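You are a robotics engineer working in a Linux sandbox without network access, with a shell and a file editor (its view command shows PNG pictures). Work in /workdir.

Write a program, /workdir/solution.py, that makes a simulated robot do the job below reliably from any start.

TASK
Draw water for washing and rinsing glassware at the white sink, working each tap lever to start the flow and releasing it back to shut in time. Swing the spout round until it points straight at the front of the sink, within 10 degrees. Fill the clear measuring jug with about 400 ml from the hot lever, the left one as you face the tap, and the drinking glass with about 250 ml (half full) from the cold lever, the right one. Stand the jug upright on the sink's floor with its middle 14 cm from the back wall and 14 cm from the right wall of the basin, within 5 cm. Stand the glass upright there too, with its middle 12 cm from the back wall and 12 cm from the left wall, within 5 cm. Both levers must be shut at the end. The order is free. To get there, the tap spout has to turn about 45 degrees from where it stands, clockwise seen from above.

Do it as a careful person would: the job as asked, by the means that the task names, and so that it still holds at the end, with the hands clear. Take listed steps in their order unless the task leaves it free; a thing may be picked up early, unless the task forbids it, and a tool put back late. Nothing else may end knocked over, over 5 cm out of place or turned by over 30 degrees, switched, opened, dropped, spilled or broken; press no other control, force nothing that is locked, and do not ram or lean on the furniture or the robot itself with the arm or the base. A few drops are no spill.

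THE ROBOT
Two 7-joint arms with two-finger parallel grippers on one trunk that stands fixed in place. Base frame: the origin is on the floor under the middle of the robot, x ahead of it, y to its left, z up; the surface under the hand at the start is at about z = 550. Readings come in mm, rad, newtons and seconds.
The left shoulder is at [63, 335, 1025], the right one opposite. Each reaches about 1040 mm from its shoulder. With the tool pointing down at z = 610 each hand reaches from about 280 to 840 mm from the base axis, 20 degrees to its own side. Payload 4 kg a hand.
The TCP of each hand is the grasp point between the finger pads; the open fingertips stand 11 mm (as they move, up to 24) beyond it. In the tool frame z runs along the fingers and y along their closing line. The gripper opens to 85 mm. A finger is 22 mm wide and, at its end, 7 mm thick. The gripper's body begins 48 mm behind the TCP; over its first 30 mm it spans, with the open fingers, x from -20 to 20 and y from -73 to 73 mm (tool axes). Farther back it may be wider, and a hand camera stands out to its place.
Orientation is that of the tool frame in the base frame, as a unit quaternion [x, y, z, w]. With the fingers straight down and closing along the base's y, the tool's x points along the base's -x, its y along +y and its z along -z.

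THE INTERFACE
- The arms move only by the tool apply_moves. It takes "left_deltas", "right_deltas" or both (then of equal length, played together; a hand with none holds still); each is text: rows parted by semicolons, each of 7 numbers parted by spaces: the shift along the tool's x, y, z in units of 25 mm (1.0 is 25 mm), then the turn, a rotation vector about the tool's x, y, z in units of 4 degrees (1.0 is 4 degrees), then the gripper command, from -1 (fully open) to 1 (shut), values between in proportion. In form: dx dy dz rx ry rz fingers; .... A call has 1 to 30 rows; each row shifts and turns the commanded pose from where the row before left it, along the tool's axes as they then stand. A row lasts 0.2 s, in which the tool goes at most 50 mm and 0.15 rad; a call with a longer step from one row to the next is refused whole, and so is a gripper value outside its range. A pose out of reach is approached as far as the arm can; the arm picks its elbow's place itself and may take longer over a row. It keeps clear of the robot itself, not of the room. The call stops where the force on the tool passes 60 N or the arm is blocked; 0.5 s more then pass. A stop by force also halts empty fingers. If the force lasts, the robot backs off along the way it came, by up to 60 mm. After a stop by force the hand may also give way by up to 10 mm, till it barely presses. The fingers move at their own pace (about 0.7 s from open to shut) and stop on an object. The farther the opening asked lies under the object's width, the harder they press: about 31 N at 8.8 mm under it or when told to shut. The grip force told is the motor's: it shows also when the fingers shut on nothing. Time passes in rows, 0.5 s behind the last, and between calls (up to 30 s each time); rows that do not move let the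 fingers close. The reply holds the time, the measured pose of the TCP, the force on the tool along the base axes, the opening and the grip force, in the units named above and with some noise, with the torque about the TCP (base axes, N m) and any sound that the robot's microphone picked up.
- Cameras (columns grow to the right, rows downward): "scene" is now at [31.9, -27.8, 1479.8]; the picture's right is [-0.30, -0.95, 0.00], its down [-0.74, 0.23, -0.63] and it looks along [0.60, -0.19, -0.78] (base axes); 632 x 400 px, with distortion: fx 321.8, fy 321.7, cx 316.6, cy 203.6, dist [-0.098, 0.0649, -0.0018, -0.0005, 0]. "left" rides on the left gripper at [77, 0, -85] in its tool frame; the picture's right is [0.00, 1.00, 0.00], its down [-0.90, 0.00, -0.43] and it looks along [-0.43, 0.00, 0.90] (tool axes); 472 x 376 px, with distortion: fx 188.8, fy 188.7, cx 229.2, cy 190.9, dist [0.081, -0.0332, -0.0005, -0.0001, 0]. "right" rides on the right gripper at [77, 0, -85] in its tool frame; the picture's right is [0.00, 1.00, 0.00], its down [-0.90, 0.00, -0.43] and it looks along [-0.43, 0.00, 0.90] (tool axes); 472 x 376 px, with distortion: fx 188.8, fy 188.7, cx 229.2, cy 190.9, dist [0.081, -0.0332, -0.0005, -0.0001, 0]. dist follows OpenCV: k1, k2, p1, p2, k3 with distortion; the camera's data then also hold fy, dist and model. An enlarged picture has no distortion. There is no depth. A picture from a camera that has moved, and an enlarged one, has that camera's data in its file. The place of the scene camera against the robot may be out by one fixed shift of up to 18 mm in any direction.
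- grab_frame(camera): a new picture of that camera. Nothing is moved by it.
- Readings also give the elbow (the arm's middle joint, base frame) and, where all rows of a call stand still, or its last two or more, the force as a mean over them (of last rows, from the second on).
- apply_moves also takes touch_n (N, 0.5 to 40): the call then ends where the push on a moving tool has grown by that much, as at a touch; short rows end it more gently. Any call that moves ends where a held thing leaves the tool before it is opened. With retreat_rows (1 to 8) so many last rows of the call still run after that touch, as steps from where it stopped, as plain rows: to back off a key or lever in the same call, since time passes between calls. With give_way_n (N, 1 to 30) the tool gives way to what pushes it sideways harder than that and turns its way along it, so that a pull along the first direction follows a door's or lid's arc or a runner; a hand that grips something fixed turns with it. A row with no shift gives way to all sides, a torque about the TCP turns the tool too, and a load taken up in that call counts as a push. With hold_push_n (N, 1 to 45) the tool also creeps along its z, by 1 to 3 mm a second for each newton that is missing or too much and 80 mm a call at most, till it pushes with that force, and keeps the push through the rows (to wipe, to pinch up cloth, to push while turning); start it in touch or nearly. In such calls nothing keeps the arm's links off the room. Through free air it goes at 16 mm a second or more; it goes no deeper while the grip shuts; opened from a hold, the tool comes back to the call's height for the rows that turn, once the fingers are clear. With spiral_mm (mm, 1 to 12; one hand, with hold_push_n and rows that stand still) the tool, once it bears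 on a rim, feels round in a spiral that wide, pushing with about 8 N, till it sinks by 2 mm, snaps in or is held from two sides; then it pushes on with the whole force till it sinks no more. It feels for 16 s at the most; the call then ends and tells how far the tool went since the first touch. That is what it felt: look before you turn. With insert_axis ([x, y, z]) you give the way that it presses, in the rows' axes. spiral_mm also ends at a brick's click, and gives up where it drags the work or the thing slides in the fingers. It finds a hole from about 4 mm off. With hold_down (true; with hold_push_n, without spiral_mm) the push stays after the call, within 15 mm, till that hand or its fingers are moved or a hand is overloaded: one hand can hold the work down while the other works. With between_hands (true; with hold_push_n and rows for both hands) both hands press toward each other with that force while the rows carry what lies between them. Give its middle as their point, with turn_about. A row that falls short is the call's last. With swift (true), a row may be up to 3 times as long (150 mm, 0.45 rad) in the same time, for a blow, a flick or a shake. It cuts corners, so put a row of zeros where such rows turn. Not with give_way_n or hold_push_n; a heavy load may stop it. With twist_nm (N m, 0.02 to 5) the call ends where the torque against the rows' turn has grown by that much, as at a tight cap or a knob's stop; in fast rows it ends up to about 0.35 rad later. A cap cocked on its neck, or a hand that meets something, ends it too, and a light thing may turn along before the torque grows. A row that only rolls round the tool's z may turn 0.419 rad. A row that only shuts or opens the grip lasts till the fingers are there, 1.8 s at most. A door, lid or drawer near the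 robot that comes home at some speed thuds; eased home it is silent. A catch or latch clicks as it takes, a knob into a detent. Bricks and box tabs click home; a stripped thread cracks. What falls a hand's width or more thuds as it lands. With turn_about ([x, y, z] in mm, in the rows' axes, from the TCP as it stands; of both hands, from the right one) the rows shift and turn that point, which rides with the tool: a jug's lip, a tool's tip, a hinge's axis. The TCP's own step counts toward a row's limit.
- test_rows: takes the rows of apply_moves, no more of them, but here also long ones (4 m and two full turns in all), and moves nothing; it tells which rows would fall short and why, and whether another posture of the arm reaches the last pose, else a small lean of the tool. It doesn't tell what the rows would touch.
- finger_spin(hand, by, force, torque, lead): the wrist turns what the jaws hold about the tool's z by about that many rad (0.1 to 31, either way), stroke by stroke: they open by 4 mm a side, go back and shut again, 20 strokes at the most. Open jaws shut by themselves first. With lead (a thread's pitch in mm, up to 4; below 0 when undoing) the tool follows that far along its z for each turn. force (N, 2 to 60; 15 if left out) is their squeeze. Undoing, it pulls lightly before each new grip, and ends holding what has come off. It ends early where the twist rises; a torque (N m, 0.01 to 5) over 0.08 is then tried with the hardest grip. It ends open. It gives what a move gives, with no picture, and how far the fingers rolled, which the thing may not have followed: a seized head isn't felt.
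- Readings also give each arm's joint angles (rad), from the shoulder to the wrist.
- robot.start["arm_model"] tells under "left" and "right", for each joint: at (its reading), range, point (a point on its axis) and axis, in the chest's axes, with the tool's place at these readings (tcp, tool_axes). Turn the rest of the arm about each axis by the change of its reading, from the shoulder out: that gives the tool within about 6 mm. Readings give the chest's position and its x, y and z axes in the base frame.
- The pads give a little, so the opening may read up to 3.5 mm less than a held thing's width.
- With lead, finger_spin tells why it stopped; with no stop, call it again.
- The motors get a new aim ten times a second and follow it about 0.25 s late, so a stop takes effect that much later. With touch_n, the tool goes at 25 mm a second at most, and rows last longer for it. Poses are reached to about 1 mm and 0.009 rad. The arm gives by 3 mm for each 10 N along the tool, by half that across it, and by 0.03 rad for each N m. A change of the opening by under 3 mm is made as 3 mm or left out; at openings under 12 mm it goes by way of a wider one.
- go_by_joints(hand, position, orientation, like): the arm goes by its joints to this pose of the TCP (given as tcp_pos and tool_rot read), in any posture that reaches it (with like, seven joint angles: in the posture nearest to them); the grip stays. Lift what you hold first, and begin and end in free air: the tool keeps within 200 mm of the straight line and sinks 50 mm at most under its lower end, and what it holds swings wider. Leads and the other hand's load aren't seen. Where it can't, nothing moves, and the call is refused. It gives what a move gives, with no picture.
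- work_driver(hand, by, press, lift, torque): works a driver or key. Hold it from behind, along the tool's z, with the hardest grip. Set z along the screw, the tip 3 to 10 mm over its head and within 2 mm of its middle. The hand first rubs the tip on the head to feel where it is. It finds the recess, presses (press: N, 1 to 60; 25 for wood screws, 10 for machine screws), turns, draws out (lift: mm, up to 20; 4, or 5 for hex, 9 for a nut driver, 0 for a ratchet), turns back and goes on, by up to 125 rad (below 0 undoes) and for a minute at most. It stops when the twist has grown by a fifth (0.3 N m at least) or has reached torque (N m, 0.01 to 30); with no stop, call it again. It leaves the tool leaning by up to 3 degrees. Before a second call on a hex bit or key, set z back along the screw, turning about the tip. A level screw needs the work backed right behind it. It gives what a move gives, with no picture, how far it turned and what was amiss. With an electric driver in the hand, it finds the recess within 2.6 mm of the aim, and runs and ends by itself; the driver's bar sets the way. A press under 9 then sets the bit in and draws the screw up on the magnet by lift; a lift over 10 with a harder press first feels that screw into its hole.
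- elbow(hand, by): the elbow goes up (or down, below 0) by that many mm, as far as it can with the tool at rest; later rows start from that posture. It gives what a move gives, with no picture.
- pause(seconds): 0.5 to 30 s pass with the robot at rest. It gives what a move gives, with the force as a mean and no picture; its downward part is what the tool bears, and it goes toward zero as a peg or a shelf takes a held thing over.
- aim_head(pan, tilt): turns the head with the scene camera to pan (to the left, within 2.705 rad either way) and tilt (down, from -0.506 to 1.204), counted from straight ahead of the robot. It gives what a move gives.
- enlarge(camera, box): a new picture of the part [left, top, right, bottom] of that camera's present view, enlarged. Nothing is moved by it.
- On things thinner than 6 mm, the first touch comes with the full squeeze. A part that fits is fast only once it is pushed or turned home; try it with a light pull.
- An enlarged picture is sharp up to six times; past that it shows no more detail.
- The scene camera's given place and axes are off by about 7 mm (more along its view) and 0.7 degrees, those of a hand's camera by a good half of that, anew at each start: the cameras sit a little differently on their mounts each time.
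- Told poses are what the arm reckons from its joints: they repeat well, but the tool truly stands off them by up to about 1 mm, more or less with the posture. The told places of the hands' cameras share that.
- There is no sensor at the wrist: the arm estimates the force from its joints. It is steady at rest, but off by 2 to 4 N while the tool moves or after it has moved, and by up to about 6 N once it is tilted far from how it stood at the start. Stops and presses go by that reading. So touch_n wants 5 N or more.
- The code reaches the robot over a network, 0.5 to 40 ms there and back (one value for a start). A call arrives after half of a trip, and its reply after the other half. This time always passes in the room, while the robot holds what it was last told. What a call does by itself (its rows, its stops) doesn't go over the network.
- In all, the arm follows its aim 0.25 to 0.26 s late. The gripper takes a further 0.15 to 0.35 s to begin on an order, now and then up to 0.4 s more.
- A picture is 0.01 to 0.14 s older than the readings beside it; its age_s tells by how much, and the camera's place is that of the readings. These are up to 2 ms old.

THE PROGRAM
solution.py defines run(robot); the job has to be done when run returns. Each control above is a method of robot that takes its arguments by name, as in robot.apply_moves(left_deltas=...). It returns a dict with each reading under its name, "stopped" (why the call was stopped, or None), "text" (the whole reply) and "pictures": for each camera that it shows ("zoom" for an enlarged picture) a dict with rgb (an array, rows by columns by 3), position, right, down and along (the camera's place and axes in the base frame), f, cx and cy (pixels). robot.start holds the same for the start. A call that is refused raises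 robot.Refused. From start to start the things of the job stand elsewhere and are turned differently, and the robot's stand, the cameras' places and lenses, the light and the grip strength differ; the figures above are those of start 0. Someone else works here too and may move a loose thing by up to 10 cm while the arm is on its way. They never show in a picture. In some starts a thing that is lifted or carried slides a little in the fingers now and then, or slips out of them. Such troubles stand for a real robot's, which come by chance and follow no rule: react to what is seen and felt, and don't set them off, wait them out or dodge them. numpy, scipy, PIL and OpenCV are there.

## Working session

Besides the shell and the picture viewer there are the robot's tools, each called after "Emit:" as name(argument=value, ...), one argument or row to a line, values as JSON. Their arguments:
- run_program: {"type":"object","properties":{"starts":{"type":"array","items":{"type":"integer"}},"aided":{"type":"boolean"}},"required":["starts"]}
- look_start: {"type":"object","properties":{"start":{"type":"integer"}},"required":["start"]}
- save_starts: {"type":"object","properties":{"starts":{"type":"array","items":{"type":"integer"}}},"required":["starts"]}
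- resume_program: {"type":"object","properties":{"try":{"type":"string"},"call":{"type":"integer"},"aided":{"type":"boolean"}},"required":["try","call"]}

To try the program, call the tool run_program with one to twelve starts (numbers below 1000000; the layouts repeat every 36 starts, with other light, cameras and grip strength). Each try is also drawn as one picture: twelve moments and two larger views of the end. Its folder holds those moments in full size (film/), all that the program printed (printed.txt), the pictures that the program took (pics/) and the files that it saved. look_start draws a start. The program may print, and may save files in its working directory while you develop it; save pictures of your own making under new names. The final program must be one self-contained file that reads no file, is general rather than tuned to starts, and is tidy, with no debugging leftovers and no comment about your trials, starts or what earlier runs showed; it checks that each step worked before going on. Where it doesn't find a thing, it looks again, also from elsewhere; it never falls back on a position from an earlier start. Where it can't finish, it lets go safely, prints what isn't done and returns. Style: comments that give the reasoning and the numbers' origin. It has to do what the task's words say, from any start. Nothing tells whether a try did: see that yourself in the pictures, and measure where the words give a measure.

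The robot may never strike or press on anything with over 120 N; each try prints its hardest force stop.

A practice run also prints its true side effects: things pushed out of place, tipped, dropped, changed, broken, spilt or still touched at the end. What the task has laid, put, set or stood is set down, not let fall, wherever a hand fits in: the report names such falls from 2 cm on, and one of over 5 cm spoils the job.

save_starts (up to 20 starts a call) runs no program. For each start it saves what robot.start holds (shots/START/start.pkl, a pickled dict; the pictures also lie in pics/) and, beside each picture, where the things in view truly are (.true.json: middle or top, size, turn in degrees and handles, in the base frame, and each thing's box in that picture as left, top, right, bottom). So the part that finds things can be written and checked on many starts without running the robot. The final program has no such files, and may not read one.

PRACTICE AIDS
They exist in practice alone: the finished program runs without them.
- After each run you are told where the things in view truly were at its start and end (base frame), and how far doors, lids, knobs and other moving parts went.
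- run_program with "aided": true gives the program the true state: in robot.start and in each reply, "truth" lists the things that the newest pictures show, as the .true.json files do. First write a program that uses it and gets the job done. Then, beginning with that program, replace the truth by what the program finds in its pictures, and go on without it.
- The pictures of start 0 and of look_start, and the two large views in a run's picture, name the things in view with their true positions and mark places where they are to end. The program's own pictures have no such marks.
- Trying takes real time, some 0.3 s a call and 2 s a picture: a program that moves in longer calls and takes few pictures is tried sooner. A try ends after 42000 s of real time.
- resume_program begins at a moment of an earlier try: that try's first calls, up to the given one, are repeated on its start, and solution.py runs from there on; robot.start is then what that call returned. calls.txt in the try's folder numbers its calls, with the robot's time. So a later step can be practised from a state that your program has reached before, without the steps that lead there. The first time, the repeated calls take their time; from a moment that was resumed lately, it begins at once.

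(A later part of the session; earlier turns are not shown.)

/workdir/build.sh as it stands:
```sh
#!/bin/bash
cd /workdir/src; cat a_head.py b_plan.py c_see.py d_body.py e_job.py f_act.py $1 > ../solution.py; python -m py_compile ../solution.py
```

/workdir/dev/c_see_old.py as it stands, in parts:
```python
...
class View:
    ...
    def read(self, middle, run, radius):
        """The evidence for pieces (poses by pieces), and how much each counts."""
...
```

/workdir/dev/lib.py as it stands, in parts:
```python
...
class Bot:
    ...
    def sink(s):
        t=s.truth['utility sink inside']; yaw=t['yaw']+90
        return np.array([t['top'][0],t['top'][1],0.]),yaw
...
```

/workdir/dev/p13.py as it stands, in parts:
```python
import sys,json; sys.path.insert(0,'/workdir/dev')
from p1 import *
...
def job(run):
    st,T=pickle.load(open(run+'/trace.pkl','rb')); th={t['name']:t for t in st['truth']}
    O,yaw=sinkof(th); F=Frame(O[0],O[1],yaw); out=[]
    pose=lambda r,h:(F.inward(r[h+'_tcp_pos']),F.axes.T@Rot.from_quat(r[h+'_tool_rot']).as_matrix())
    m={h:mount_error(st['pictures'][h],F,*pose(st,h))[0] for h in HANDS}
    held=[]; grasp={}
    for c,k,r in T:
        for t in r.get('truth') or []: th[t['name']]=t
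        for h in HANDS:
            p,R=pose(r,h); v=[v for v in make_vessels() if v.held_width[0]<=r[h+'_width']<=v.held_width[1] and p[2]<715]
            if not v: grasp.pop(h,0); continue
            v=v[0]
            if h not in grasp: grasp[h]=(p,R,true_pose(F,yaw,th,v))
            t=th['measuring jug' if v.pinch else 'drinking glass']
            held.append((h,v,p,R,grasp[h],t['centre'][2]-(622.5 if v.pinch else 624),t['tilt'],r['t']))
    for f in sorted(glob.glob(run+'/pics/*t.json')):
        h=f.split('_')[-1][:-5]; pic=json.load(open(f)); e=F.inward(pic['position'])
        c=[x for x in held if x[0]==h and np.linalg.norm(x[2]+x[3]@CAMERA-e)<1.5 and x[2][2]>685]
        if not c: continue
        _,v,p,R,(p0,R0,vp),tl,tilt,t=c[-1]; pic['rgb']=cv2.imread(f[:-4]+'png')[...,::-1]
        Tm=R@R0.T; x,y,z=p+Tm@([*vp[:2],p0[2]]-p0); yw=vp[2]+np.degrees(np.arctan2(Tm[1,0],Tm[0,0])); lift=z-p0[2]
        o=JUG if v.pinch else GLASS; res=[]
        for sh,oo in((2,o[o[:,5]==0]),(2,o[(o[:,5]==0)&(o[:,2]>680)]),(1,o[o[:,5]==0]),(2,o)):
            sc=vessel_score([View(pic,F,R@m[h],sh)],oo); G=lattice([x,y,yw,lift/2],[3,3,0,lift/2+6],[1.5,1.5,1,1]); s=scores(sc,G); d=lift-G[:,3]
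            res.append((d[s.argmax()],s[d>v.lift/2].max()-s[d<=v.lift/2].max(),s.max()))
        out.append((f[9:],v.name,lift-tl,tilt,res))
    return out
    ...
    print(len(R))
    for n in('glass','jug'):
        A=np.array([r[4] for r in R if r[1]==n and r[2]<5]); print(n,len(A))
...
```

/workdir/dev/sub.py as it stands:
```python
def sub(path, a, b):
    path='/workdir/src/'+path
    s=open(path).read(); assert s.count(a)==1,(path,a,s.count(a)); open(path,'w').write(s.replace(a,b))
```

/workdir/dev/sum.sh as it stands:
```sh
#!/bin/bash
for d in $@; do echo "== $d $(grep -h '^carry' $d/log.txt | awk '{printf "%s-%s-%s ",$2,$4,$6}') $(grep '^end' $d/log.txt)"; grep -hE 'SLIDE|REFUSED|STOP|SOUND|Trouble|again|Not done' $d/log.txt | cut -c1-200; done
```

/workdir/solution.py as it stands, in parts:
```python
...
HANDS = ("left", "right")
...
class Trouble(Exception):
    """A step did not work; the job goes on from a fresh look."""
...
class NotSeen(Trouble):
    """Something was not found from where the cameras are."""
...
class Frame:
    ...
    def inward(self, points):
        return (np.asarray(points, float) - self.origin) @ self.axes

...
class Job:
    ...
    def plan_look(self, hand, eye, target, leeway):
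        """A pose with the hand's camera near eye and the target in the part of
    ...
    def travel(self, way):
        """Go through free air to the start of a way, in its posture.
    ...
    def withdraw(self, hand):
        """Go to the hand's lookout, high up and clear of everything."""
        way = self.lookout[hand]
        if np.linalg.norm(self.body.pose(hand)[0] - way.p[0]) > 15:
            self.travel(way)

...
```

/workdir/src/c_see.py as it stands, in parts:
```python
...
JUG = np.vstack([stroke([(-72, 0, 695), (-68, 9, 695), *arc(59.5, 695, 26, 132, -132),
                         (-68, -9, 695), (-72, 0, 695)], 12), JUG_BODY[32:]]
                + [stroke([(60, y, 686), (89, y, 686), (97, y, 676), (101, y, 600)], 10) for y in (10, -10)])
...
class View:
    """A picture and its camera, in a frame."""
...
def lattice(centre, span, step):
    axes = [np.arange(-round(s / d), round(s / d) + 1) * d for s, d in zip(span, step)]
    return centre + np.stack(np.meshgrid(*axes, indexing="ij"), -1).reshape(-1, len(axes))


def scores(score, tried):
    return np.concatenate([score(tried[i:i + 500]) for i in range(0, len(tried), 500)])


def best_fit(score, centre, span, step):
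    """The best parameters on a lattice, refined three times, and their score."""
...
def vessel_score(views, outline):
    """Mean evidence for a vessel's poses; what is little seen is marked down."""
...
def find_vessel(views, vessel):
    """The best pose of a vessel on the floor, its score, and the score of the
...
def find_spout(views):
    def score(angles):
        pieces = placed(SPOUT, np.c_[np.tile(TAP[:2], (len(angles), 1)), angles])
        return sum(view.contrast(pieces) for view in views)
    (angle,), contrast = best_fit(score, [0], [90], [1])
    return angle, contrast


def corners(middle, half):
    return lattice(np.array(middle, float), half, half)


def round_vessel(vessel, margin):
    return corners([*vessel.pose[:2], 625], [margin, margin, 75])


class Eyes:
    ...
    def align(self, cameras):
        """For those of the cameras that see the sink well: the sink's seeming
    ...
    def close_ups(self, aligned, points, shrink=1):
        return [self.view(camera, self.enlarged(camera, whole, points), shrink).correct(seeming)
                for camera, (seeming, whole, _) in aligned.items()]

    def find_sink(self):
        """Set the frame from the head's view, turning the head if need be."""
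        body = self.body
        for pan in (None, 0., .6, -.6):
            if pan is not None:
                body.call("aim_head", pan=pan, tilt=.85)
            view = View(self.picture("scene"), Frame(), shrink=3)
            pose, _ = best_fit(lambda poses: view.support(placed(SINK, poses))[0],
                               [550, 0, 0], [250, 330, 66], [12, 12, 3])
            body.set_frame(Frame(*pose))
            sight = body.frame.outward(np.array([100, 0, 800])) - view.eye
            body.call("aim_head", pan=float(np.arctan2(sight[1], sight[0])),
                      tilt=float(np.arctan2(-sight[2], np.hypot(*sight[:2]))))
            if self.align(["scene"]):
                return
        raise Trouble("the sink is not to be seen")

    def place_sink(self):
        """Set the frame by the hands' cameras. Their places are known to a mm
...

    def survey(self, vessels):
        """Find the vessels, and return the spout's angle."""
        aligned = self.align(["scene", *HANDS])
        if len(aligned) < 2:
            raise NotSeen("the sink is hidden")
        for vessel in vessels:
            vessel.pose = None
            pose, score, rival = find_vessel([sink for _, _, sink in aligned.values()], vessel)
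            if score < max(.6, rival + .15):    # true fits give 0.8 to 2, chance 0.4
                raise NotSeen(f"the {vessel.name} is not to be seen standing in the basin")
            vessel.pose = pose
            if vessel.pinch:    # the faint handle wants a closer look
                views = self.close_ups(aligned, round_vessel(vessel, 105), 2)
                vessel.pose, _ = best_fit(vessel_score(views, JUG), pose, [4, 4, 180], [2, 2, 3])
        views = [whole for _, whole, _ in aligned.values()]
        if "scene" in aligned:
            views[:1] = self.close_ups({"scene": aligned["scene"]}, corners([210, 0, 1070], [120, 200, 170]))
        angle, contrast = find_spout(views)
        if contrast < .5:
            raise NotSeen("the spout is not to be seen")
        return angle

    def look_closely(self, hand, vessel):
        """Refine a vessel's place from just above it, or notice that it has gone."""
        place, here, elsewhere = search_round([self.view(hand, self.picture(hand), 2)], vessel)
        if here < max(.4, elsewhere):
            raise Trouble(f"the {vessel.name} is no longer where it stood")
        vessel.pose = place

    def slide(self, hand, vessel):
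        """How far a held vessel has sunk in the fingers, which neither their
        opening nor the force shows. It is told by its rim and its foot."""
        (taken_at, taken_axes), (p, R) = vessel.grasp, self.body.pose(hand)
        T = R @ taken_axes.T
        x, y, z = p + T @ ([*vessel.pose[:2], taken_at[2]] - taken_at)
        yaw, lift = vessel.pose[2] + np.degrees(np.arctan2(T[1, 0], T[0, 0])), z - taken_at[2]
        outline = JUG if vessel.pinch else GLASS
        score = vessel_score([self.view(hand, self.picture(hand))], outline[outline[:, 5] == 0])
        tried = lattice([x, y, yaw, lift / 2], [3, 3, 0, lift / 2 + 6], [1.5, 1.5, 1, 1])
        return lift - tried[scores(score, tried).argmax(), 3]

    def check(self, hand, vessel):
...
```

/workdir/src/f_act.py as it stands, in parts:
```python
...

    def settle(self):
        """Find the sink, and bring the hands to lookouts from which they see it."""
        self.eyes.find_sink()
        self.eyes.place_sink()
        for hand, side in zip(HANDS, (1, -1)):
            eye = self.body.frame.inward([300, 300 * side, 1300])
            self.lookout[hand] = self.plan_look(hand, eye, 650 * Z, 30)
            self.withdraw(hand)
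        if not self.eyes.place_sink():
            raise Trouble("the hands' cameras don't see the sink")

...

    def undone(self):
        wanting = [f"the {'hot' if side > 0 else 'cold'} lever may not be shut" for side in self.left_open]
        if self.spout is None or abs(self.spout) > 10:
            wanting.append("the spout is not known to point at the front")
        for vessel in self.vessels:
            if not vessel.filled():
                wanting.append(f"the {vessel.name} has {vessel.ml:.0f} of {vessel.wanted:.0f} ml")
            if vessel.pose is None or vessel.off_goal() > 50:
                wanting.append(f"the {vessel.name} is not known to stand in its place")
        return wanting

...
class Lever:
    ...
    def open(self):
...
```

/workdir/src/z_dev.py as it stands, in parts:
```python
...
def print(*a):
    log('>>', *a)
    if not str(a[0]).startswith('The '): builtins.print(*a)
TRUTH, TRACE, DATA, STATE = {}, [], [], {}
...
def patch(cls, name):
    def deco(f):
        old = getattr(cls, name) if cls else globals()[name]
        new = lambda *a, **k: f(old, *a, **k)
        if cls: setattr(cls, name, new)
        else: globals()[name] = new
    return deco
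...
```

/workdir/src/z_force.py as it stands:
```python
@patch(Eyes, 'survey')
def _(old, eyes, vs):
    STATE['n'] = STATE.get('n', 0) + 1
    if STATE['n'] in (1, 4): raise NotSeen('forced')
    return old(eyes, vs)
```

```bash
cd /workdir && dev/sum.sh runs/017* | grep -v forced; for s in 229 230 232 233 235 240; do echo == $s; cut -c1-170 runs/017_start$s/log.txt; done; python dev/lev.py 'runs/017*'
```

```text
== runs/017_start228 glass-fill-2.8 jug-fill-2.1  end t399 real 1292
== runs/017_start229 jug-shift-1.6 glass-fill-3.2 jug-fill-2.1 jug-shift-1.0 jug-shift-0.9  end t544 real 1457
>> Trouble: the jug has slid 21 mm in the fingers.
>> Trouble: the jug is no longer where it stood.
== runs/017_start230 glass-fill-2.4 jug-fill-2.8  end t440 real 1125
>> Trouble: the spout is not to be seen.
== runs/017_start231 glass-fill-2.0 jug-fill-2.7 jug-fill-2.4  end t391 real 1156
>> Trouble: the jug is no longer where it stood.
== runs/017_start232 jug-shift-2.1 glass-fill-2.0 jug-fill-2.2  end t463 real 1359
>> Trouble: the spout is not to be seen.
>> Trouble: the spout is not to be seen.
== runs/017_start233 glass-fill-2.2 glass-fill-2.2 jug-fill-2.9  end t425 real 1182
  SLIDE t121 glass apply_moves rel [ 7.9 -0.3 10.7  0. ] foot [554.0, 703.0] tilt 0 w 67.2
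>> Trouble: the glass has slid 10 mm in the fingers.
== runs/017_start234 glass-fill-4.1 jug-fill-2.0  end t404 real 1161
  REFUSED t73 go_by_joints was refused: it found no way there; nothing moved {'hand': 'left', 'position': [437.37, -51.61, 1502.11], 'orientation': [0.29, -0.14, 0.95, 0.03], 'like': [0.95, 0.24, 0.01
  REFUSED t79 go_by_joints was refused: it found no way there; nothing moved {'hand': 'left', 'position': [503.2, -185.14, 1350.22], 'orientation': [0.49, -0.06, 0.87, -0.03], 'like': [1.1, 0.67, -0.1
== runs/017_start235 jug-shift-1.6 glass-fill-2.7 glass-fill-2.2 jug-fill-2.3 jug-fill-1.8  end t546 real 1424
  REFUSED t59 go_by_joints was refused: it found no way there; nothing moved {'hand': 'left', 'position': [453.89, 282.47, 1173.37], 'orientation': [-0.08, 0.66, 0.68, 0.31], 'like': [1.09, 0.63, 0.36
>> Trouble: the glass has slid 9 mm in the fingers.
>> Trouble: the jug is no longer where it stood.
== runs/017_start240 glass-fill-2.5 jug-fill-2.6  end t398 real 1173
>> Trouble: the spout is not to be seen.
>> Trouble: the spout is not to be seen.
== 229
sink 2 [2.  1.6 0.1]
sink 4 [1.8 0.8 0.1]
>> Looking again from nearer: forced.
survey t38 [128. 114.   0.] [ 26. -33. 160.] spout 44.6 0.99 1.3 0.9 0.9 1.65/0.43 1.03/0.28 err [1. 1. 0.] [0. 1. 1.] -0.4
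survey t98 [128. 114.   0.] [ 25. -34. 160.] spout -1.1 1.11 1.4 1.4 1.5 1.73/0.39 1.07/0.32 err [1. 1. 0.] [-1.  0.  1.] -0.8
carry jug left shift cost 1.6
  round glass 3 1.34/0.38 [2. 1.]
  round jug 1 0.63/0.44 [ 1. -1.]
  hang -3/-0 -2/-1 -1/-0 -0/-1 -1/-0 -1/-1
>> Looking again from nearer: forced.
survey t172 [128. 114.   0.] [  22. -142.   64.] spout -1.1 0.65 1.5 1.1 1.1 1.69/0.51 1.03/0.28 err [1. 1. 0.] [ 0.  0. -1.] -0.8
carry glass left fill cost 3.2
  round jug 3 1.06/0.34 [0. 0.]
  round glass 1 1.14/0.43 [-0. -2.]
  draw angle 20.8 lag 2.0 share 1.03 [567.0, 716.0] 0 14 11 14 14 15 14 13 14 14 16 14 14 15 16 17
>> The glass holds about 251 ml.
  round jug 3 0.76/0.29 [0. 1.]
  hang -3/-0 -3/-0 -4/0 -3/0 -4/-0 -3/0 -3/0 -3/-1 -3/0 -3/0 -4/0 -3/-0 -4/-0
survey t299 [ 98. 134.   0.] [  21. -142.   64.] spout -1.1 1.12 1.5 1.4 1.5 1.44/0.35 1.02/0.30 err [0. 1. 0.] [-1. -0. -1.] -0.8
carry jug right fill cost 2.1
  round glass 3 1.91/0.56 [-1.  0.]
  round jug 1 0.70/0.30 [-1.  1.]
  draw angle 20.8 lag 1.8 share 1.02 [574.0, 721.0] 1 -7 17 22 33 38 13 16 10 4 13 13 14 14 17 16 13 14 16 12 15 17 14 13 17 15
>> The jug holds about 397 ml.
  round glass 3 1.40/0.39 [-1. -0.]
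  hang -2/-0 -3/0 -2/-1 -2/0 -3/-0 -3/0 -3/0 21/1
>> Trouble: the jug has slid 21 mm in the fingers.
survey t431 [ 98. 134.   0.] [ 98.   1. 128.] spout -1.1 1.04 1.5 1.4 1.5 1.41/0.39 0.88/0.34 err [1. 1. 0.] [-1.  0.  0.] -0.8
carry jug left shift cost 1.0
  round glass 3 1.47/0.41 [2. 1.]
  round jug 1 0.45/0.50 [ 0. -1.]
  hang
>> Trouble: the jug is no longer where it stood.
survey t484 [ 98. 134.   0.] [ 98.   2. 128.] spout -1.2 1.09 1.5 1.4 1.5 1.40/0.38 0.87/0.37 err [0. 1. 0.] [-1.  0.  0.] -0.9
carry jug right shift cost 0.9
  round glass 3 1.72/0.46 [-1.  0.]
  round jug 1 0.59/0.53 [-2. -0.]
  hang -3/-0 -2/-0 -3/0 -3/-1 -3/-1 -3/0
survey t544 [ 99. 134.   0.] [  83. -124.  108.] spout -1.0 1.10 1.5 1.4 1.6 1.44/0.34 1.00/0.32 err [1. 2. 0.] [-0.  1. -1.] -0.7
>> Done.
end t544 real 1457
== 230
sink 2 [ 2.5 -2.4 -0.2]
sink 4 [ 1.9 -3.  -0.2]
>> Looking again from nearer: forced.
survey t41 [100. 132.   0.] [-89.  27.  22.] spout 26.0 0.33 1.4 1.2 1.2 1.54/0.53 1.05/0.43 err [ 3. -1. -0.] [2. 1. 1.] -19.0
>> Trouble: the spout is not to be seen.
survey t66 [ 99. 133.   0.] [-89.  28.  21.] spout 43.1 1.67 1.5 1.5 1.4 1.27/0.37 1.12/0.35 err [ 2.  0. -0.] [ 2.  1. -0.] -1.9
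>> Looking again from nearer: forced.
survey t129 [100. 132.   0.] [-89.  27.  22.] spout 0.5 0.96 1.4 1.1 1.1 1.50/0.49 1.03/0.41 err [ 4. -1. -0.] [2. 1. 1.] -0.7
carry glass left fill cost 2.4
  round jug 3 1.01/0.40 [3. 3.]
  round glass 1 1.55/0.91 [-1.  2.]
  draw angle 25.8 lag 2.1 share 1.00 [567.0, 715.0] 0 14 14 18 18 18 18 19 17 20 18 16
>> The glass holds about 257 ml.
  round jug 3 0.43/0.43 [3. 3.]
  hang -0/-0 0/0 -1/0 -1/-1 -2/0 -1/-0 -2/-0 -2/0 -2/0 -2/0 -2/0 -1/0 -0/0
survey t286 [100. 133.   0.] [-89.  28.  20.] spout 0.6 2.20 1.5 1.5 1.4 1.13/0.38 1.10/0.33 err [ 2.  0. -0.] [ 2.  2. -1.] -0.6
carry jug right fill cost 2.8
  round glass 3 0.90/0.52 [3. 1.]
  round jug 1 1.13/0.45 [-1.  0.]
  draw angle 20.3 lag 1.9 share 1.04 [573.0, 720.0] 1 11 15 13 12 14 13 15 20 14 14 16 16 17 17 16 16 16 13 13 15 13 15 12 15 16
>> The jug holds about 400 ml.
  round glass 3 0.99/0.45 [ 1. -0.]
  hang -4/0 -2/-1 -2/1 0/-1 -3/-0 -3/-0 -3/0 -3/1 -2/0 -4/0 -2/1 -2/0 -1/1
survey t440 [100. 134.   0.] [ 76. -97. -82.] spout 0.8 2.15 1.5 1.5 1.3 1.09/0.52 1.09/0.32 err [ 2.  1. -0.] [ 1. -1. -1.] -0.4
>> Done.
end t440 real 1125
== 232
sink 2 [ 1.6  2.  -0.1]
sink 4 [ 1.2  1.6 -0.1]
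>> Looking again from nearer: forced.
survey t40 [60. 77.  0.] [119. -82. -49.] spout -41.9 0.39 1.5 1.3 1.1 1.86/0.53 1.02/0.40 err [ 1. -2.  0.] [ 0. -0. -1.] -86.9
>> Trouble: the spout is not to be seen.
survey t64 [60. 77.  0.] [118. -83. -48.] spout 45.5 1.76 1.6 1.3 1.3 1.49/0.42 1.22/0.73 err [ 1. -2.  0.] [-1. -1. -0.] 0.5
>> Looking again from nearer: forced.
survey t115 [60. 77.  0.] [119. -84. -48.] spout 36.5 0.48 1.5 1.2 1.1 1.90/0.51 1.06/0.38 err [ 2. -2.  0.] [ 0. -2. -0.] 36.5
>> Trouble: the spout is not to be seen.
survey t139 [60. 77.  0.] [118. -83. -48.] spout 0.8 2.10 1.6 1.3 1.3 1.50/0.41 1.21/0.72 err [ 1. -2.  0.] [-0. -2. -0.] 0.8
carry jug right shift cost 2.1
  round glass 3 1.21/0.51 [ 0. -3.]
  round jug 1 1.01/0.52 [ 1. -0.]
  hang -6/-0 -0/-1 -3/-1 -4/-0 -3/-0 -3/-1
survey t203 [60. 77.  0.] [   6. -126.  -73.] spout 0.8 2.04 1.6 1.4 1.3 1.51/0.37 0.81/0.47 err [ 1. -2.  0.] [ 0. -1.  0.] 0.8
carry glass left fill cost 2.0
  round jug 3 0.69/0.36 [ 1. -1.]
  round glass 1 1.10/0.56 [3. 0.]
  draw angle 19.9 lag 2.5 share 1.04 [568.0, 717.0] 0 14 11 14 15 14 14 14 13 14 13 14 15 15 12 14 13
>> The glass holds about 249 ml.
  round jug 3 0.78/0.29 [ 1. -1.]
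  hang -3/-0 -2/-0 -2/0 -2/-1 -1/0 -2/0 -2/0 -3/0 -3/-0 -2/-0 -3/0 -3/-0 -2/0
survey t330 [ 96. 129.   0.] [   6. -126.  -73.] spout 0.8 2.16 1.6 1.5 1.3 1.49/0.38 0.81/0.36 err [ 1. -2.  0.] [ 0. -1. -0.] 0.8
carry jug right fill cost 2.2
  round glass 3 1.56/0.54 [ 1. -3.]
  round jug 1 0.70/0.31 [-0. -1.]
  draw angle 20.7 lag 1.8 share 1.01 [574.0, 720.0] 1 5 14 9 15 14 12 14 15 12 12 17 13 15 15 14 14 14 13 17 13 15 13 14 11 15 16
>> The jug holds about 398 ml.
  round glass 3 1.48/0.49 [ 0. -3.]
  hang -2/0 -2/-0 -3/-0 -2/0 -1/0 -2/-0 -2/0 -2/1 -2/0 -3/0 -3/0 -2/0 -2/0
survey t463 [ 96. 129.   0.] [ 68. -99. -58.] spout 0.8 2.13 1.6 1.4 1.3 1.45/0.47 0.89/0.57 err [ 1. -3.  0.] [-0. -1. -1.] 0.8
>> Done.
end t463 real 1359
== 233
sink 2 [ 2.9  0.1 -0.2]
sink 4 [ 2.4 -0.2 -0.2]
>> Looking again from nearer: forced.
survey t34 [  9. 192.   0.] [-104.  -88.  -73.] spout 45.0 1.07 1.5 0.9 1.0 2.07/0.37 1.06/0.39 err [3. 0. 0.] [ 1. -1. -1.] 0.0
survey t83 [  8. 192.   0.] [-104.  -87.  -73.] spout -0.4 1.44 1.6 1.3 1.5 1.93/0.51 1.10/0.35 err [3. 0. 0.] [ 0.  1. -1.] -0.7
carry glass left fill cost 2.2
  round jug 3 1.03/0.30 [1. 2.]
  round glass 1 1.22/0.64 [-0.  2.]
  SLIDE t121 glass apply_moves rel [ 7.9 -0.3 10.7  0. ] foot [554.0, 703.0] tilt 0 w 67.2
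  hang 10/13
>> Trouble: the glass has slid 10 mm in the fingers.
>> Looking again from nearer: forced.
survey t140 [  8. 192.   0.] [-104.  -88.  -72.] spout 0.9 0.67 1.4 1.0 1.0 2.00/0.37 1.07/0.39 err [3. 0. 0.] [ 1. -0.  0.] 0.6
carry glass left fill cost 2.2
  round jug 3 1.07/0.27 [-0.  1.]
  round glass 1 1.14/0.62 [-0.  2.]
  draw angle 21.0 lag 1.9 share 1.04 [564.0, 714.0] 1 15 10 14 15 15 13 13 13 15 19 11 14 20 11 18
>> The glass holds about 254 ml.
  round jug 3 1.02/0.27 [-1.  1.]
  hang -3/-0 -2/0 -3/-0 -2/-0 -1/2 -1/2 -1/2 -1/2 -1/2 -0/2 -1/2 -1/2 -1/2
survey t282 [ 98. 128.   0.] [-104.  -87.  -73.] spout 0.8 1.31 1.6 1.3 1.5 1.54/0.55 1.12/0.37 err [ 2. -1.  0.] [ 1.  1. -1.] 0.5
carry jug right fill cost 2.9
  round glass 3 1.17/0.43 [ 2. -2.]
  round jug 1 1.13/0.47 [-2.  1.]
  draw angle 21.0 lag 2.1 share 1.00 [574.0, 721.0] 0 -3 16 10 8 13 11 15 16 -20 13 16 10 13 13 14 18 15 16 14 16 15 12 16 14 17 15
>> The jug holds about 393 ml.
  round glass 3 1.65/0.48 [ 1. -1.]
  hang -3/-1 -1/-0 -2/-0 0/-0 -1/-1 -0/0 -2/-1 -2/0 0/0 -0/-0 -1/-1 -1/0 -1/-1
survey t425 [ 98. 128.   0.] [  65. -102.  -32.] spout -0.5 1.40 1.6 1.3 1.5 1.55/0.42 1.14/0.45 err [ 1. -1.  0.] [-1. -0. -2.] -0.8
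>> Done.
end t425 real 1182
== 235
sink 2 [2.4 2.7 0.3]
sink 4 [2.3 1.5 0.2]
>> Looking again from nearer: forced.
survey t34 [171. 124.   0.] [  41.  -48. -112.] spout 45.0 1.17 1.5 0.9 0.9 1.77/0.38 1.22/0.35 err [ 2.  2. -0.] [1. 2. 0.] 0.0
  REFUSED t59 go_by_joints was refused: it found no way there; nothing moved {'hand': 'left', 'position': [453.89, 282.47, 1173.37], 'orientation': [-0.08, 0.66, 0.68, 0.
survey t95 [171. 124.   0.] [  42.  -48. -112.] spout -1.1 1.60 1.6 1.3 1.3 1.70/0.42 1.29/0.64 err [ 2.  2. -0.] [1. 2. 0.] -0.5
carry jug left shift cost 1.6
  round glass 3 1.16/0.43 [1. 2.]
  round jug 1 0.75/0.52 [1. 2.]
  hang -2/-0 -0/-0 -3/-0 -1/1 -2/0 -2/0
>> Looking again from nearer: forced.
survey t178 [171. 124.   0.] [  62. -148. -151.] spout -1.0 0.80 1.6 1.1 1.0 1.62/0.42 1.33/0.51 err [ 2.  2. -0.] [ 1.  1. -0.] -0.4
carry glass left fill cost 2.7
  round jug 3 1.40/0.52 [1. 2.]
  round glass 1 1.26/0.65 [3. 1.]
  hang -2/0 9/-0
>> Trouble: the glass has slid 9 mm in the fingers.
survey t245 [160. 106.   0.] [  62. -147. -151.] spout -1.1 1.64 1.7 1.4 1.3 1.75/0.41 1.35/0.59 err [ 2.  2. -0.] [0. 2. 0.] -0.5
carry glass left fill cost 2.2
  round jug 3 1.35/0.51 [1. 2.]
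  round glass 1 1.19/0.71 [4. 1.]
  draw angle 20.8 lag 1.6 share 1.01 [567.0, 715.0] 0 14 12 12 11 17 18 12 13 15 16 15 14 12 16 17
>> The glass holds about 255 ml.
  round jug 3 1.33/0.51 [1. 2.]
  hang -2/-0 -1/0 -1/-0 -4/0 -4/-0 -4/0 -4/-0 -4/0 -4/0 -4/-0 -4/-0 -4/-0 -3/-0
survey t370 [ 94. 131.   0.] [  62. -147. -151.] spout -1.0 1.59 1.7 1.4 1.3 1.66/0.41 1.35/0.56 err [ 1.  1. -0.] [0. 2. 0.] -0.4
carry jug right fill cost 2.3
  round glass 3 2.03/0.60 [1. 1.]
  round jug 1 0.11/0.84 [-54. -70.]
  hang
>> Trouble: the jug is no longer where it stood.
survey t404 [ 94. 131.   0.] [ 125.  -84. -150.] spout -1.0 1.57 1.7 1.4 1.3 1.67/0.43 1.34/0.35 err [ 1.  1. -0.] [ 0.  1. -0.] -0.4
carry jug right fill cost 1.8
  round glass 3 1.64/0.43 [1. 1.]
  round jug 1 0.88/0.45 [ 3. -1.]
  draw angle 20.5 lag 2.1 share 1.04 [573.0, 719.0] 0 10 -9 -6 13 11 15 17 15 16 10 12 14 16 16 13 15 15 16 14 15 14 13 16 14 14
>> The jug holds about 395 ml.
  round glass 3 1.89/0.50 [1. 1.]
  hang -3/-0 -3/-0 -3/0 -3/0 -3/-0 -3/0 -2/-0 -0/1 -2/1 -2/0 1/1 -1/0 1/1
survey t546 [ 94. 131.   0.] [  88.  -98. -144.] spout -1.0 1.65 1.7 1.3 1.3 1.61/0.51 1.28/0.62 err [ 1.  1. -0.] [-1.  1.  1.] -0.4
>> Done.
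end t546 real 1424
== 240
sink 2 [1.3 1.8 0. ]
sink 4 [0.8 2.1 0. ]
>> Looking again from nearer: forced.
survey t39 [175.  92.   0.] [-135.   -4. -113.] spout 33.0 0.38 1.5 1.2 1.1 1.47/0.28 0.76/0.31 err [ 1. -1.  0.] [ 0. -0.  1.] -12.0
>> Trouble: the spout is not to be seen.
survey t63 [176.  91.   0.] [-135.   -4. -113.] spout 45.6 1.49 1.5 1.4 1.3 1.47/0.27 0.73/0.31 err [ 1. -2.  0.] [ 0. -1.  1.] 0.6
>> Looking again from nearer: forced.
survey t113 [176.  92.   0.] [-135.   -3. -114.] spout -36.4 0.41 1.5 1.2 1.2 1.48/0.29 0.83/0.35 err [ 2. -1.  0.] [-0.  1.  0.] -36.4
>> Trouble: the spout is not to be seen.
survey t137 [176.  92.   0.] [-135.   -4. -114.] spout 0.6 1.73 1.5 1.4 1.3 1.46/0.28 0.73/0.31 err [ 2. -1.  0.] [ 0. -1.  0.] 0.6
carry glass left fill cost 2.5
  round jug 3 0.63/0.32 [ 1. -1.]
  round glass 1 1.06/0.53 [ 2. -1.]
  draw angle 20.7 lag 1.7 share 1.05 [567.0, 716.0] 0 10 29 19 16 -1 11 13 16 17 18 16 13 17 11
>> The glass holds about 247 ml.
  round jug 3 0.64/0.31 [ 2. -1.]
  hang 0/0 -0/-0 -1/-0 -1/0 -3/-0 -3/-0 -3/-1 -3/-0 -4/-0 -4/0 -4/-1 -0/0 -4/-0
survey t265 [ 96. 129.   0.] [-135.   -4. -113.] spout 0.6 1.62 1.5 1.4 1.4 1.39/0.31 0.73/0.35 err [ 2. -2.  0.] [ 0. -1.  1.] 0.6
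carry jug right fill cost 2.6
  round glass 3 1.58/0.43 [ 0. -2.]
  round jug 1 0.70/0.45 [ 0. -0.]
  draw angle 20.6 lag 1.7 share 1.04 [573.0, 720.0] 1 12 10 13 14 13 13 15 18 16 15 15 14 15 15 16 11 11 13 15 15 17 15 13 16 16
>> The jug holds about 399 ml.
  round glass 3 1.53/0.49 [ 1. -3.]
  hang 2/0 2/0 1/-0 2/-0 2/-0 -1/0 -0/-0 -1/0 1/-0 2/-0 2/-0 4/0 -1/0
survey t398 [ 96. 129.   0.] [  92. -119.  159.] spout 0.6 1.67 1.5 1.4 1.4 1.41/0.36 0.94/0.50 err [ 2. -2.  0.] [-0. -0.  0.] 0.6
>> Done.
end t398 real 1173
017_start228 | glass level 69 r 34 (0.14) = 226 ml, reckoned 249 | jug level 61 r 52 (0.14) = 407 ml, reckoned 400
017_start229 | glass level 74 r 34 (0.15) = 244 ml, reckoned 251 | jug level 58 r 52 (0.13) = 388 ml, reckoned 397
017_start230 | glass level 76 r 34 (0.17) = 250 ml, reckoned 257 | jug level 60 r 50 (0.12) = 397 ml, reckoned 400
017_start231 | glass level 75 r 35 (0.15) = 246 ml, reckoned 257 | jug level 58 r 52 (0.14) = 384 ml, reckoned 398
017_start232 | glass level 76 r 34 (0.16) = 249 ml, reckoned 249 | jug level 59 r 52 (0.13) = 391 ml, reckoned 398
017_start233 | glass level 74 r 34 (0.16) = 244 ml, reckoned 254 | jug level 62 r 51 (0.14) = 414 ml, reckoned 393
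017_start234 | glass level 77 r 35 (0.15) = 252 ml, reckoned 249 | jug level 58 r 52 (0.14) = 383 ml, reckoned 394
017_start235 | glass level 76 r 34 (0.16) = 248 ml, reckoned 255 | jug level 58 r 52 (0.13) = 386 ml, reckoned 395
017_start240 | glass level 70 r 34 (0.14) = 230 ml, reckoned 247 | jug level 57 r 52 (0.12) = 379 ml, reckoned 399
```

```bash
cd /workdir && grep -h "round .* 1 " runs/01[2-7]*/log.txt | awk '{split($4,a,"/"); printf "%.2f %s\n", a[1]-a[2], $0}' | sort -n | head -24; echo; grep -h "round .* [23] " runs/01[2-7]*/log.txt | awk '{split($4,a,"/"); printf "%.2f %s\n", a[1]-a[2], $0}' | sort -n | head -8;  OMP_NUM_THREADS=1 python dev/p13.py 'runs/017*' | cut -c1-170
```

```text
-0.81   round jug 1 -0.01/0.80 [-48.  47.]
-0.73   round jug 1 0.11/0.84 [-54. -70.]
-0.53   round jug 1 0.07/0.60 [ 28. -72.]
-0.42   round jug 1 0.24/0.66 [-31. -62.]
-0.05   round jug 1 0.45/0.50 [ 0. -1.]
-0.01   round jug 1 0.63/0.64 [2. 1.]
0.00   round jug 1 0.59/0.59 [-0.  2.]
0.06   round jug 1 0.59/0.53 [-2. -0.]
0.08   round jug 1 0.61/0.53 [-0. -1.]
0.10   round jug 1 0.50/0.40 [0. 2.]
0.12   round jug 1 0.56/0.44 [ 1. -0.]
0.14   round jug 1 0.65/0.51 [-1. -2.]
0.16   round glass 1 0.90/0.74 [2. 1.]
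0.18   round jug 1 0.58/0.40 [1. 2.]
0.18   round jug 1 0.67/0.49 [-1.  0.]
0.18   round jug 1 0.71/0.53 [-0.  1.]
0.19   round jug 1 0.63/0.44 [ 1. -1.]
0.19   round jug 1 0.77/0.58 [ 1. -2.]
0.21   round jug 1 0.62/0.41 [ 0. -0.]
0.23   round jug 1 0.74/0.51 [ 1. -1.]
0.23   round jug 1 0.75/0.52 [1. 2.]
0.24   round jug 1 0.79/0.55 [1. 1.]
0.25   round jug 1 0.70/0.45 [ 0. -0.]
0.26   round glass 1 1.04/0.78 [ 4. -1.]

0.00   round jug 3 0.43/0.43 [3. 3.]
0.31   round jug 3 0.63/0.32 [ 1. -1.]
0.33   round glass 3 0.66/0.33 [ 0. -0.]
0.33   round jug 3 0.52/0.19 [0. 0.]
0.33   round jug 3 0.64/0.31 [ 2. -1.]
0.33   round jug 3 0.69/0.36 [ 1. -1.]
0.37   round jug 3 0.70/0.33 [ 1. -2.]
0.37   round jug 3 0.70/0.33 [-1.  3.]
274
glass 128
  margin pct [-0.58 -0.36 -0.25 -0.21] slide [-5. -4. -2. -0.  0.] score [0.47 0.72 0.98]
  margin pct [-0.86 -0.46 -0.22 -0.18] slide [-5. -5. -2. -0.  4.] score [0.37 0.56 0.86]
  margin pct [-0.63 -0.38 -0.24 -0.19] slide [-4. -4. -3.  0.  1.] score [0.44 0.76 0.92]
  margin pct [-0.46 -0.34 -0.28 -0.23] slide [-6. -6. -3. -1. -1.] score [0.33 1.01 1.22]
jug 145
  margin pct [-0.32 -0.12  0.03  0.1 ] slide [-6. -6. -2. 14. 22.] score [0.18 0.44 0.79]
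  margin pct [-0.41 -0.07  0.08  0.1 ] slide [-6. -6. -2. 22. 27.] score [0.3  0.45 0.88]
  margin pct [-0.42 -0.2   0.05  0.11] slide [-6. -6. -2. 22. 25.] score [0.21 0.44 0.82]
  margin pct [-0.21 -0.06  0.04  0.05] slide [-6. -6. -2. 21. 27.] score [0.32 0.44 0.69]
start228/pics/291_right.json jug -1 1 [[-0.05, -0.08, 0.25], [-0.05, -0.11, 0.42], [-1.05, -0.15, 0.36], [-2.05, -0.03, 0.37]]
start228/pics/292_right.json jug -1 1 [[-0.05, -0.07, 0.27], [-0.05, -0.1, 0.4], [-1.05, -0.15, 0.33], [-2.05, -0.03, 0.36]]
start228/pics/294_right.json jug 0 1 [[0.27, -0.04, 0.22], [0.27, -0.07, 0.33], [-0.73, -0.18, 0.36], [-0.73, -0.04, 0.35]]
start228/pics/296_right.json jug 0 2 [[-0.14, -0.01, 0.18], [-0.14, -0.01, 0.3], [-1.14, -0.04, 0.21], [-0.14, -0.05, 0.32]]
start228/pics/298_right.json jug -1 2 [[2.4, -0.03, 0.25], [2.4, -0.02, 0.38], [25.4, 0.0, 0.25], [27.4, 0.02, 0.34]]
start228/pics/300_right.json jug -0 1 [[-0.37, -0.03, 0.29], [26.63, 0.05, 0.39], [-1.37, -0.09, 0.3], [-2.37, -0.01, 0.36]]
start229/pics/269_right.json jug 0 0 [[-2.61, -0.04, 0.57], [21.39, 0.05, 0.64], [-2.61, -0.14, 0.55], [21.39, 0.01, 0.54]]
start229/pics/274_right.json jug -0 0 [[-2.8, -0.05, 0.53], [20.2, 0.05, 0.65], [-2.8, -0.29, 0.67], [-2.8, -0.01, 0.52]]
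start229/pics/276_right.json jug 0 0 [[-2.75, -0.03, 0.56], [20.25, 0.08, 0.65], [-2.75, -0.15, 0.59], [20.25, 0.0, 0.56]]
start229/pics/286_right.json jug 0 1 [[-4.53, -0.07, 0.48], [19.47, 0.07, 0.5], [-4.53, -0.1, 0.44], [-4.53, -0.05, 0.51]]
start229/pics/329_right.json jug 0 1 [[22.42, 0.06, 0.41], [21.42, 0.07, 0.59], [22.42, 0.08, 0.45], [20.42, 0.05, 0.45]]
start229/pics/330_right.json jug 0 1 [[22.42, 0.1, 0.43], [21.42, 0.1, 0.59], [22.42, 0.11, 0.45], [20.42, 0.05, 0.44]]
start233/pics/093_left.json glass 13 0 [[9.65, 0.07, 0.92], [9.65, 0.12, 0.63], [9.65, 0.08, 0.93], [9.65, 0.06, 1.29]]
```

```bash
cd /workdir && python - <<'EOF'
s=open('dev/p13.py').read()
a=s.index("        for sh,oo in(("); b=s.index("        out.append(")
s=s[:a]+'''        sc=vessel_score([View(pic,F,R@m[h],1)],o[o[:,5]==0]); G=lattice([x,y,yw,lift/2],[9,9,0,lift/2+6],[1.5,1.5,1,1]); s0=scores(sc,G); d=lift-G[:,3]
        for span in(3,4.5,6):
          for pen in(0,.006):
            s=s0-pen*np.abs(d); w=[]
            for e in lattice(np.zeros(2),[3,3],[3,3]):
                k=(np.abs(G[:,:2]-[x,y]-e)<span+.1).all(1); w.append(d[k][s[k].argmax()])
            res.append(w)
'''+s[b:]
a=s.index("    for n in('glass'")
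s=s[:a]+'''    for n,th in(('glass',9),('jug',13)):
        A=np.array([r[4] for r in R if r[1]==n and r[2]<5]); print(n,len(A),(A>th).sum((0,2)),(A[...,4]>th).sum(0),A.max((0,2)).round())
    for r in R:
        if r[2]>5 or (r[1]=='glass' and np.max(r[4])>7): print(r[0],r[1],'%.0f'%r[2],r[3],np.round(r[4]).astype(int)[[1,3,5]].tolist())
'''
open('dev/p14.py','w').write(s)
EOF
OMP_NUM_THREADS=1 python dev/p14.py 'runs/01[67]*' | cut -c1-200
```

```text
639
glass 304 [1 0 0 0 0 0] [0 0 0 0 0 0] [12.  6.  4.  4.  1.  1.]
jug 333 [20  2 13  0 12  0] [3 0 2 0 2 0] [25. 20. 28.  5. 22.  5.]
start221/pics/178_left.json glass 20 0 [[17, 17, 18, 17, 17, 18, 17, 17, 18], [17, 17, 17, 17, 17, 17, 17, 17, 18], [17, 17, 17, 17, 17, 17, 17, 17, 17]]
start221/pics/215_left.json glass 0 1 [[-3, -1, -3, -3, -3, -3, -3, -3, -3], [-3, -3, -1, -3, -3, -1, -3, -3, -1], [-3, -3, -3, -3, -3, -3, -3, -3, -3]]
start233/pics/093_left.json glass 13 0 [[10, 10, 10, 10, 10, 10, 9, 9, 10], [10, 10, 10, 10, 10, 10, 10, 10, 10], [10, 10, 10, 10, 10, 10, 10, 10, 10]]
```

```bash
cd /workdir && grep -h "^survey" runs/01[2-6]*/log.txt | sed 's/.*spout //' | awk '{print $2}' | sort -n | head -8 | tr '\n' ' '; echo; grep -h "^survey" runs/01[2-7]*/log.txt | grep -o '[0-9.]*/[0-9.]*' | awk -F/ '{printf "%.2f %s\n", $1-$2, $0}' | sort -n | head -8
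python - <<'EOF'
import sys; sys.path.insert(0,'/workdir/dev')
from sub import sub
sub('c_see.py', '''        tried = lattice([x, y, yaw, lift / 2], [3, 3, 0, lift / 2 + 6], [1.5, 1.5, 1, 1])
        return lift - tried[scores(score, tried).argmax(), 3]
''', '''        tried = lattice([x, y, yaw, lift / 2], [4.5, 4.5, 0, lift / 2 + 6], [1.5, 1.5, 1, 1])
        slides = lift - tried[:, 3]
        # Other lines can pass for the faint rim, so a long slide has to fit clearly better.
        return slides[np.argmax(scores(score, tried) - .006 * np.abs(slides))]
''')
sub('c_see.py', "if here < max(.4, elsewhere):", "if here < max(.3, elsewhere - .15):     # an empty place gives 0 to 0.25")
s=open('/workdir/src/c_see.py').read()
a=s.index("    def survey(self, vessels):"); b=s.index("    def look_closely(")
sub('c_see.py', s[a:b], '''    def align_all(self):
        aligned = self.align(["scene", *HANDS])
        if len(aligned) < 2:
            raise NotSeen("the sink is hidden")
        return aligned

    def spout_angle(self, aligned):
        views = [whole for _, whole, _ in aligned.values()]
        if "scene" in aligned:
            views[:1] = self.close_ups({"scene": aligned["scene"]}, corners([210, 0, 1070], [120, 200, 170]))
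        angle, contrast = find_spout(views)
        if contrast < .65:      # a clear view gives 0.9 to 2, chance 0.5
            raise NotSeen("the spout is not to be seen")
        return angle

    def survey(self, aligned, vessels):
        """Find where the vessels stand."""
        for vessel in vessels:
            vessel.pose = None
            pose, score, rival = find_vessel([sink for _, _, sink in aligned.values()], vessel)
            if score < max(.6, rival + .15):    # true fits give 0.7 to 2, chance 0.4
                raise NotSeen(f"the {vessel.name} is not to be seen standing in the basin")
            vessel.pose = pose
            if vessel.pinch:    # the faint handle wants a closer look
                views = self.close_ups(aligned, round_vessel(vessel, 105), 2)
                vessel.pose, _ = best_fit(vessel_score(views, JUG), pose, [4, 4, 180], [2, 2, 3])

''')
s=open('/workdir/src/f_act.py').read()
a=s.index("    def settle(self):"); b=s.index("    def undone(")
sub('f_act.py', s[a:b], '''    def take_lookouts(self, scatter):
        """Bring the hands to places, wide of the head's view, from which they see the sink."""
        for hand, side in zip(HANDS, (1, -1)):
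            eye = self.body.frame.inward(self.rng.normal([300, 300 * side, 1300], scatter))
            self.lookout[hand] = self.plan_look(hand, eye, 650 * Z, 30)
            self.withdraw(hand)

    def settle(self):
        """Find the sink, and measure its place from where the hands start and from their lookouts."""
        self.eyes.find_sink()
        self.eyes.place_sink()
        self.take_lookouts(0)
        if not self.eyes.place_sink():
            raise NotSeen("the hands' cameras don't see the sink")

    def take_stock(self):
        """Look at everything from the lookouts. What isn't seen is looked for
        again: the spout from other lookouts, the vessels from nearer."""
        eyes = self.eyes
        for hand in HANDS:
            self.withdraw(hand)
        try:
            aligned = eyes.align_all()
            self.spout = eyes.spout_angle(aligned)
        except NotSeen as trouble:
            print(f"Looking again from elsewhere: {trouble}.")
            self.take_lookouts(50)
            aligned = eyes.align_all()
            self.spout = eyes.spout_angle(aligned)
        try:
            eyes.survey(aligned, self.vessels)
        except NotSeen as trouble:
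            print(f"Looking again from nearer: {trouble}.")
            for hand, side in zip(HANDS, (1, -1)):
                self.travel(self.plan_look(hand, np.array([-130, 190 * side, 1180]), 650 * Z, 40))
            eyes.survey(eyes.align_all(), self.vessels)
            for hand in HANDS:
                self.withdraw(hand)

''')
sub('c_see.py', 'raise Trouble("the sink is not to be seen")', 'raise NotSeen("the sink is not to be seen")')
sub('z_dev.py', '''def _(old, eyes, vs):
    STATE.update(al=[], fv=[], sp=(0, 0))
    try: return old(eyes, vs)''', '''def _(old, eyes, al, vs):
    STATE.update(al=STATE['al'][-3:], fv=[])
    try: return old(eyes, al, vs)''')
open('/workdir/src/z_force.py','w').write('''@patch(Eyes, 'survey')
def _(old, eyes, al, vs):
    STATE['n'] = STATE.get('n', 0) + 1
    if STATE['n'] in (4,): raise NotSeen('forced')
    return old(eyes, al, vs)
@patch(Eyes, 'spout_angle')
def _(old, eyes, al):
    STATE['m'] = STATE.get('m', 0) + 1
    if STATE['m'] in (3,): raise NotSeen('forced')
    return old(eyes, al)
''')
EOF
./build.sh "z_dev.py z_force.py"; python -m pyflakes solution.py 2>&1 | head
```

```text
t11 t11 t11 t12 t12 t13 t15 t16 
0.32 0.89/0.57
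0.34 0.81/0.47
0.35 0.76/0.41
0.38 0.73/0.35
0.41 0.82/0.41
0.42 0.73/0.31
0.42 0.73/0.31
0.42 0.75/0.33
python3.13: No module named pyflakes
```

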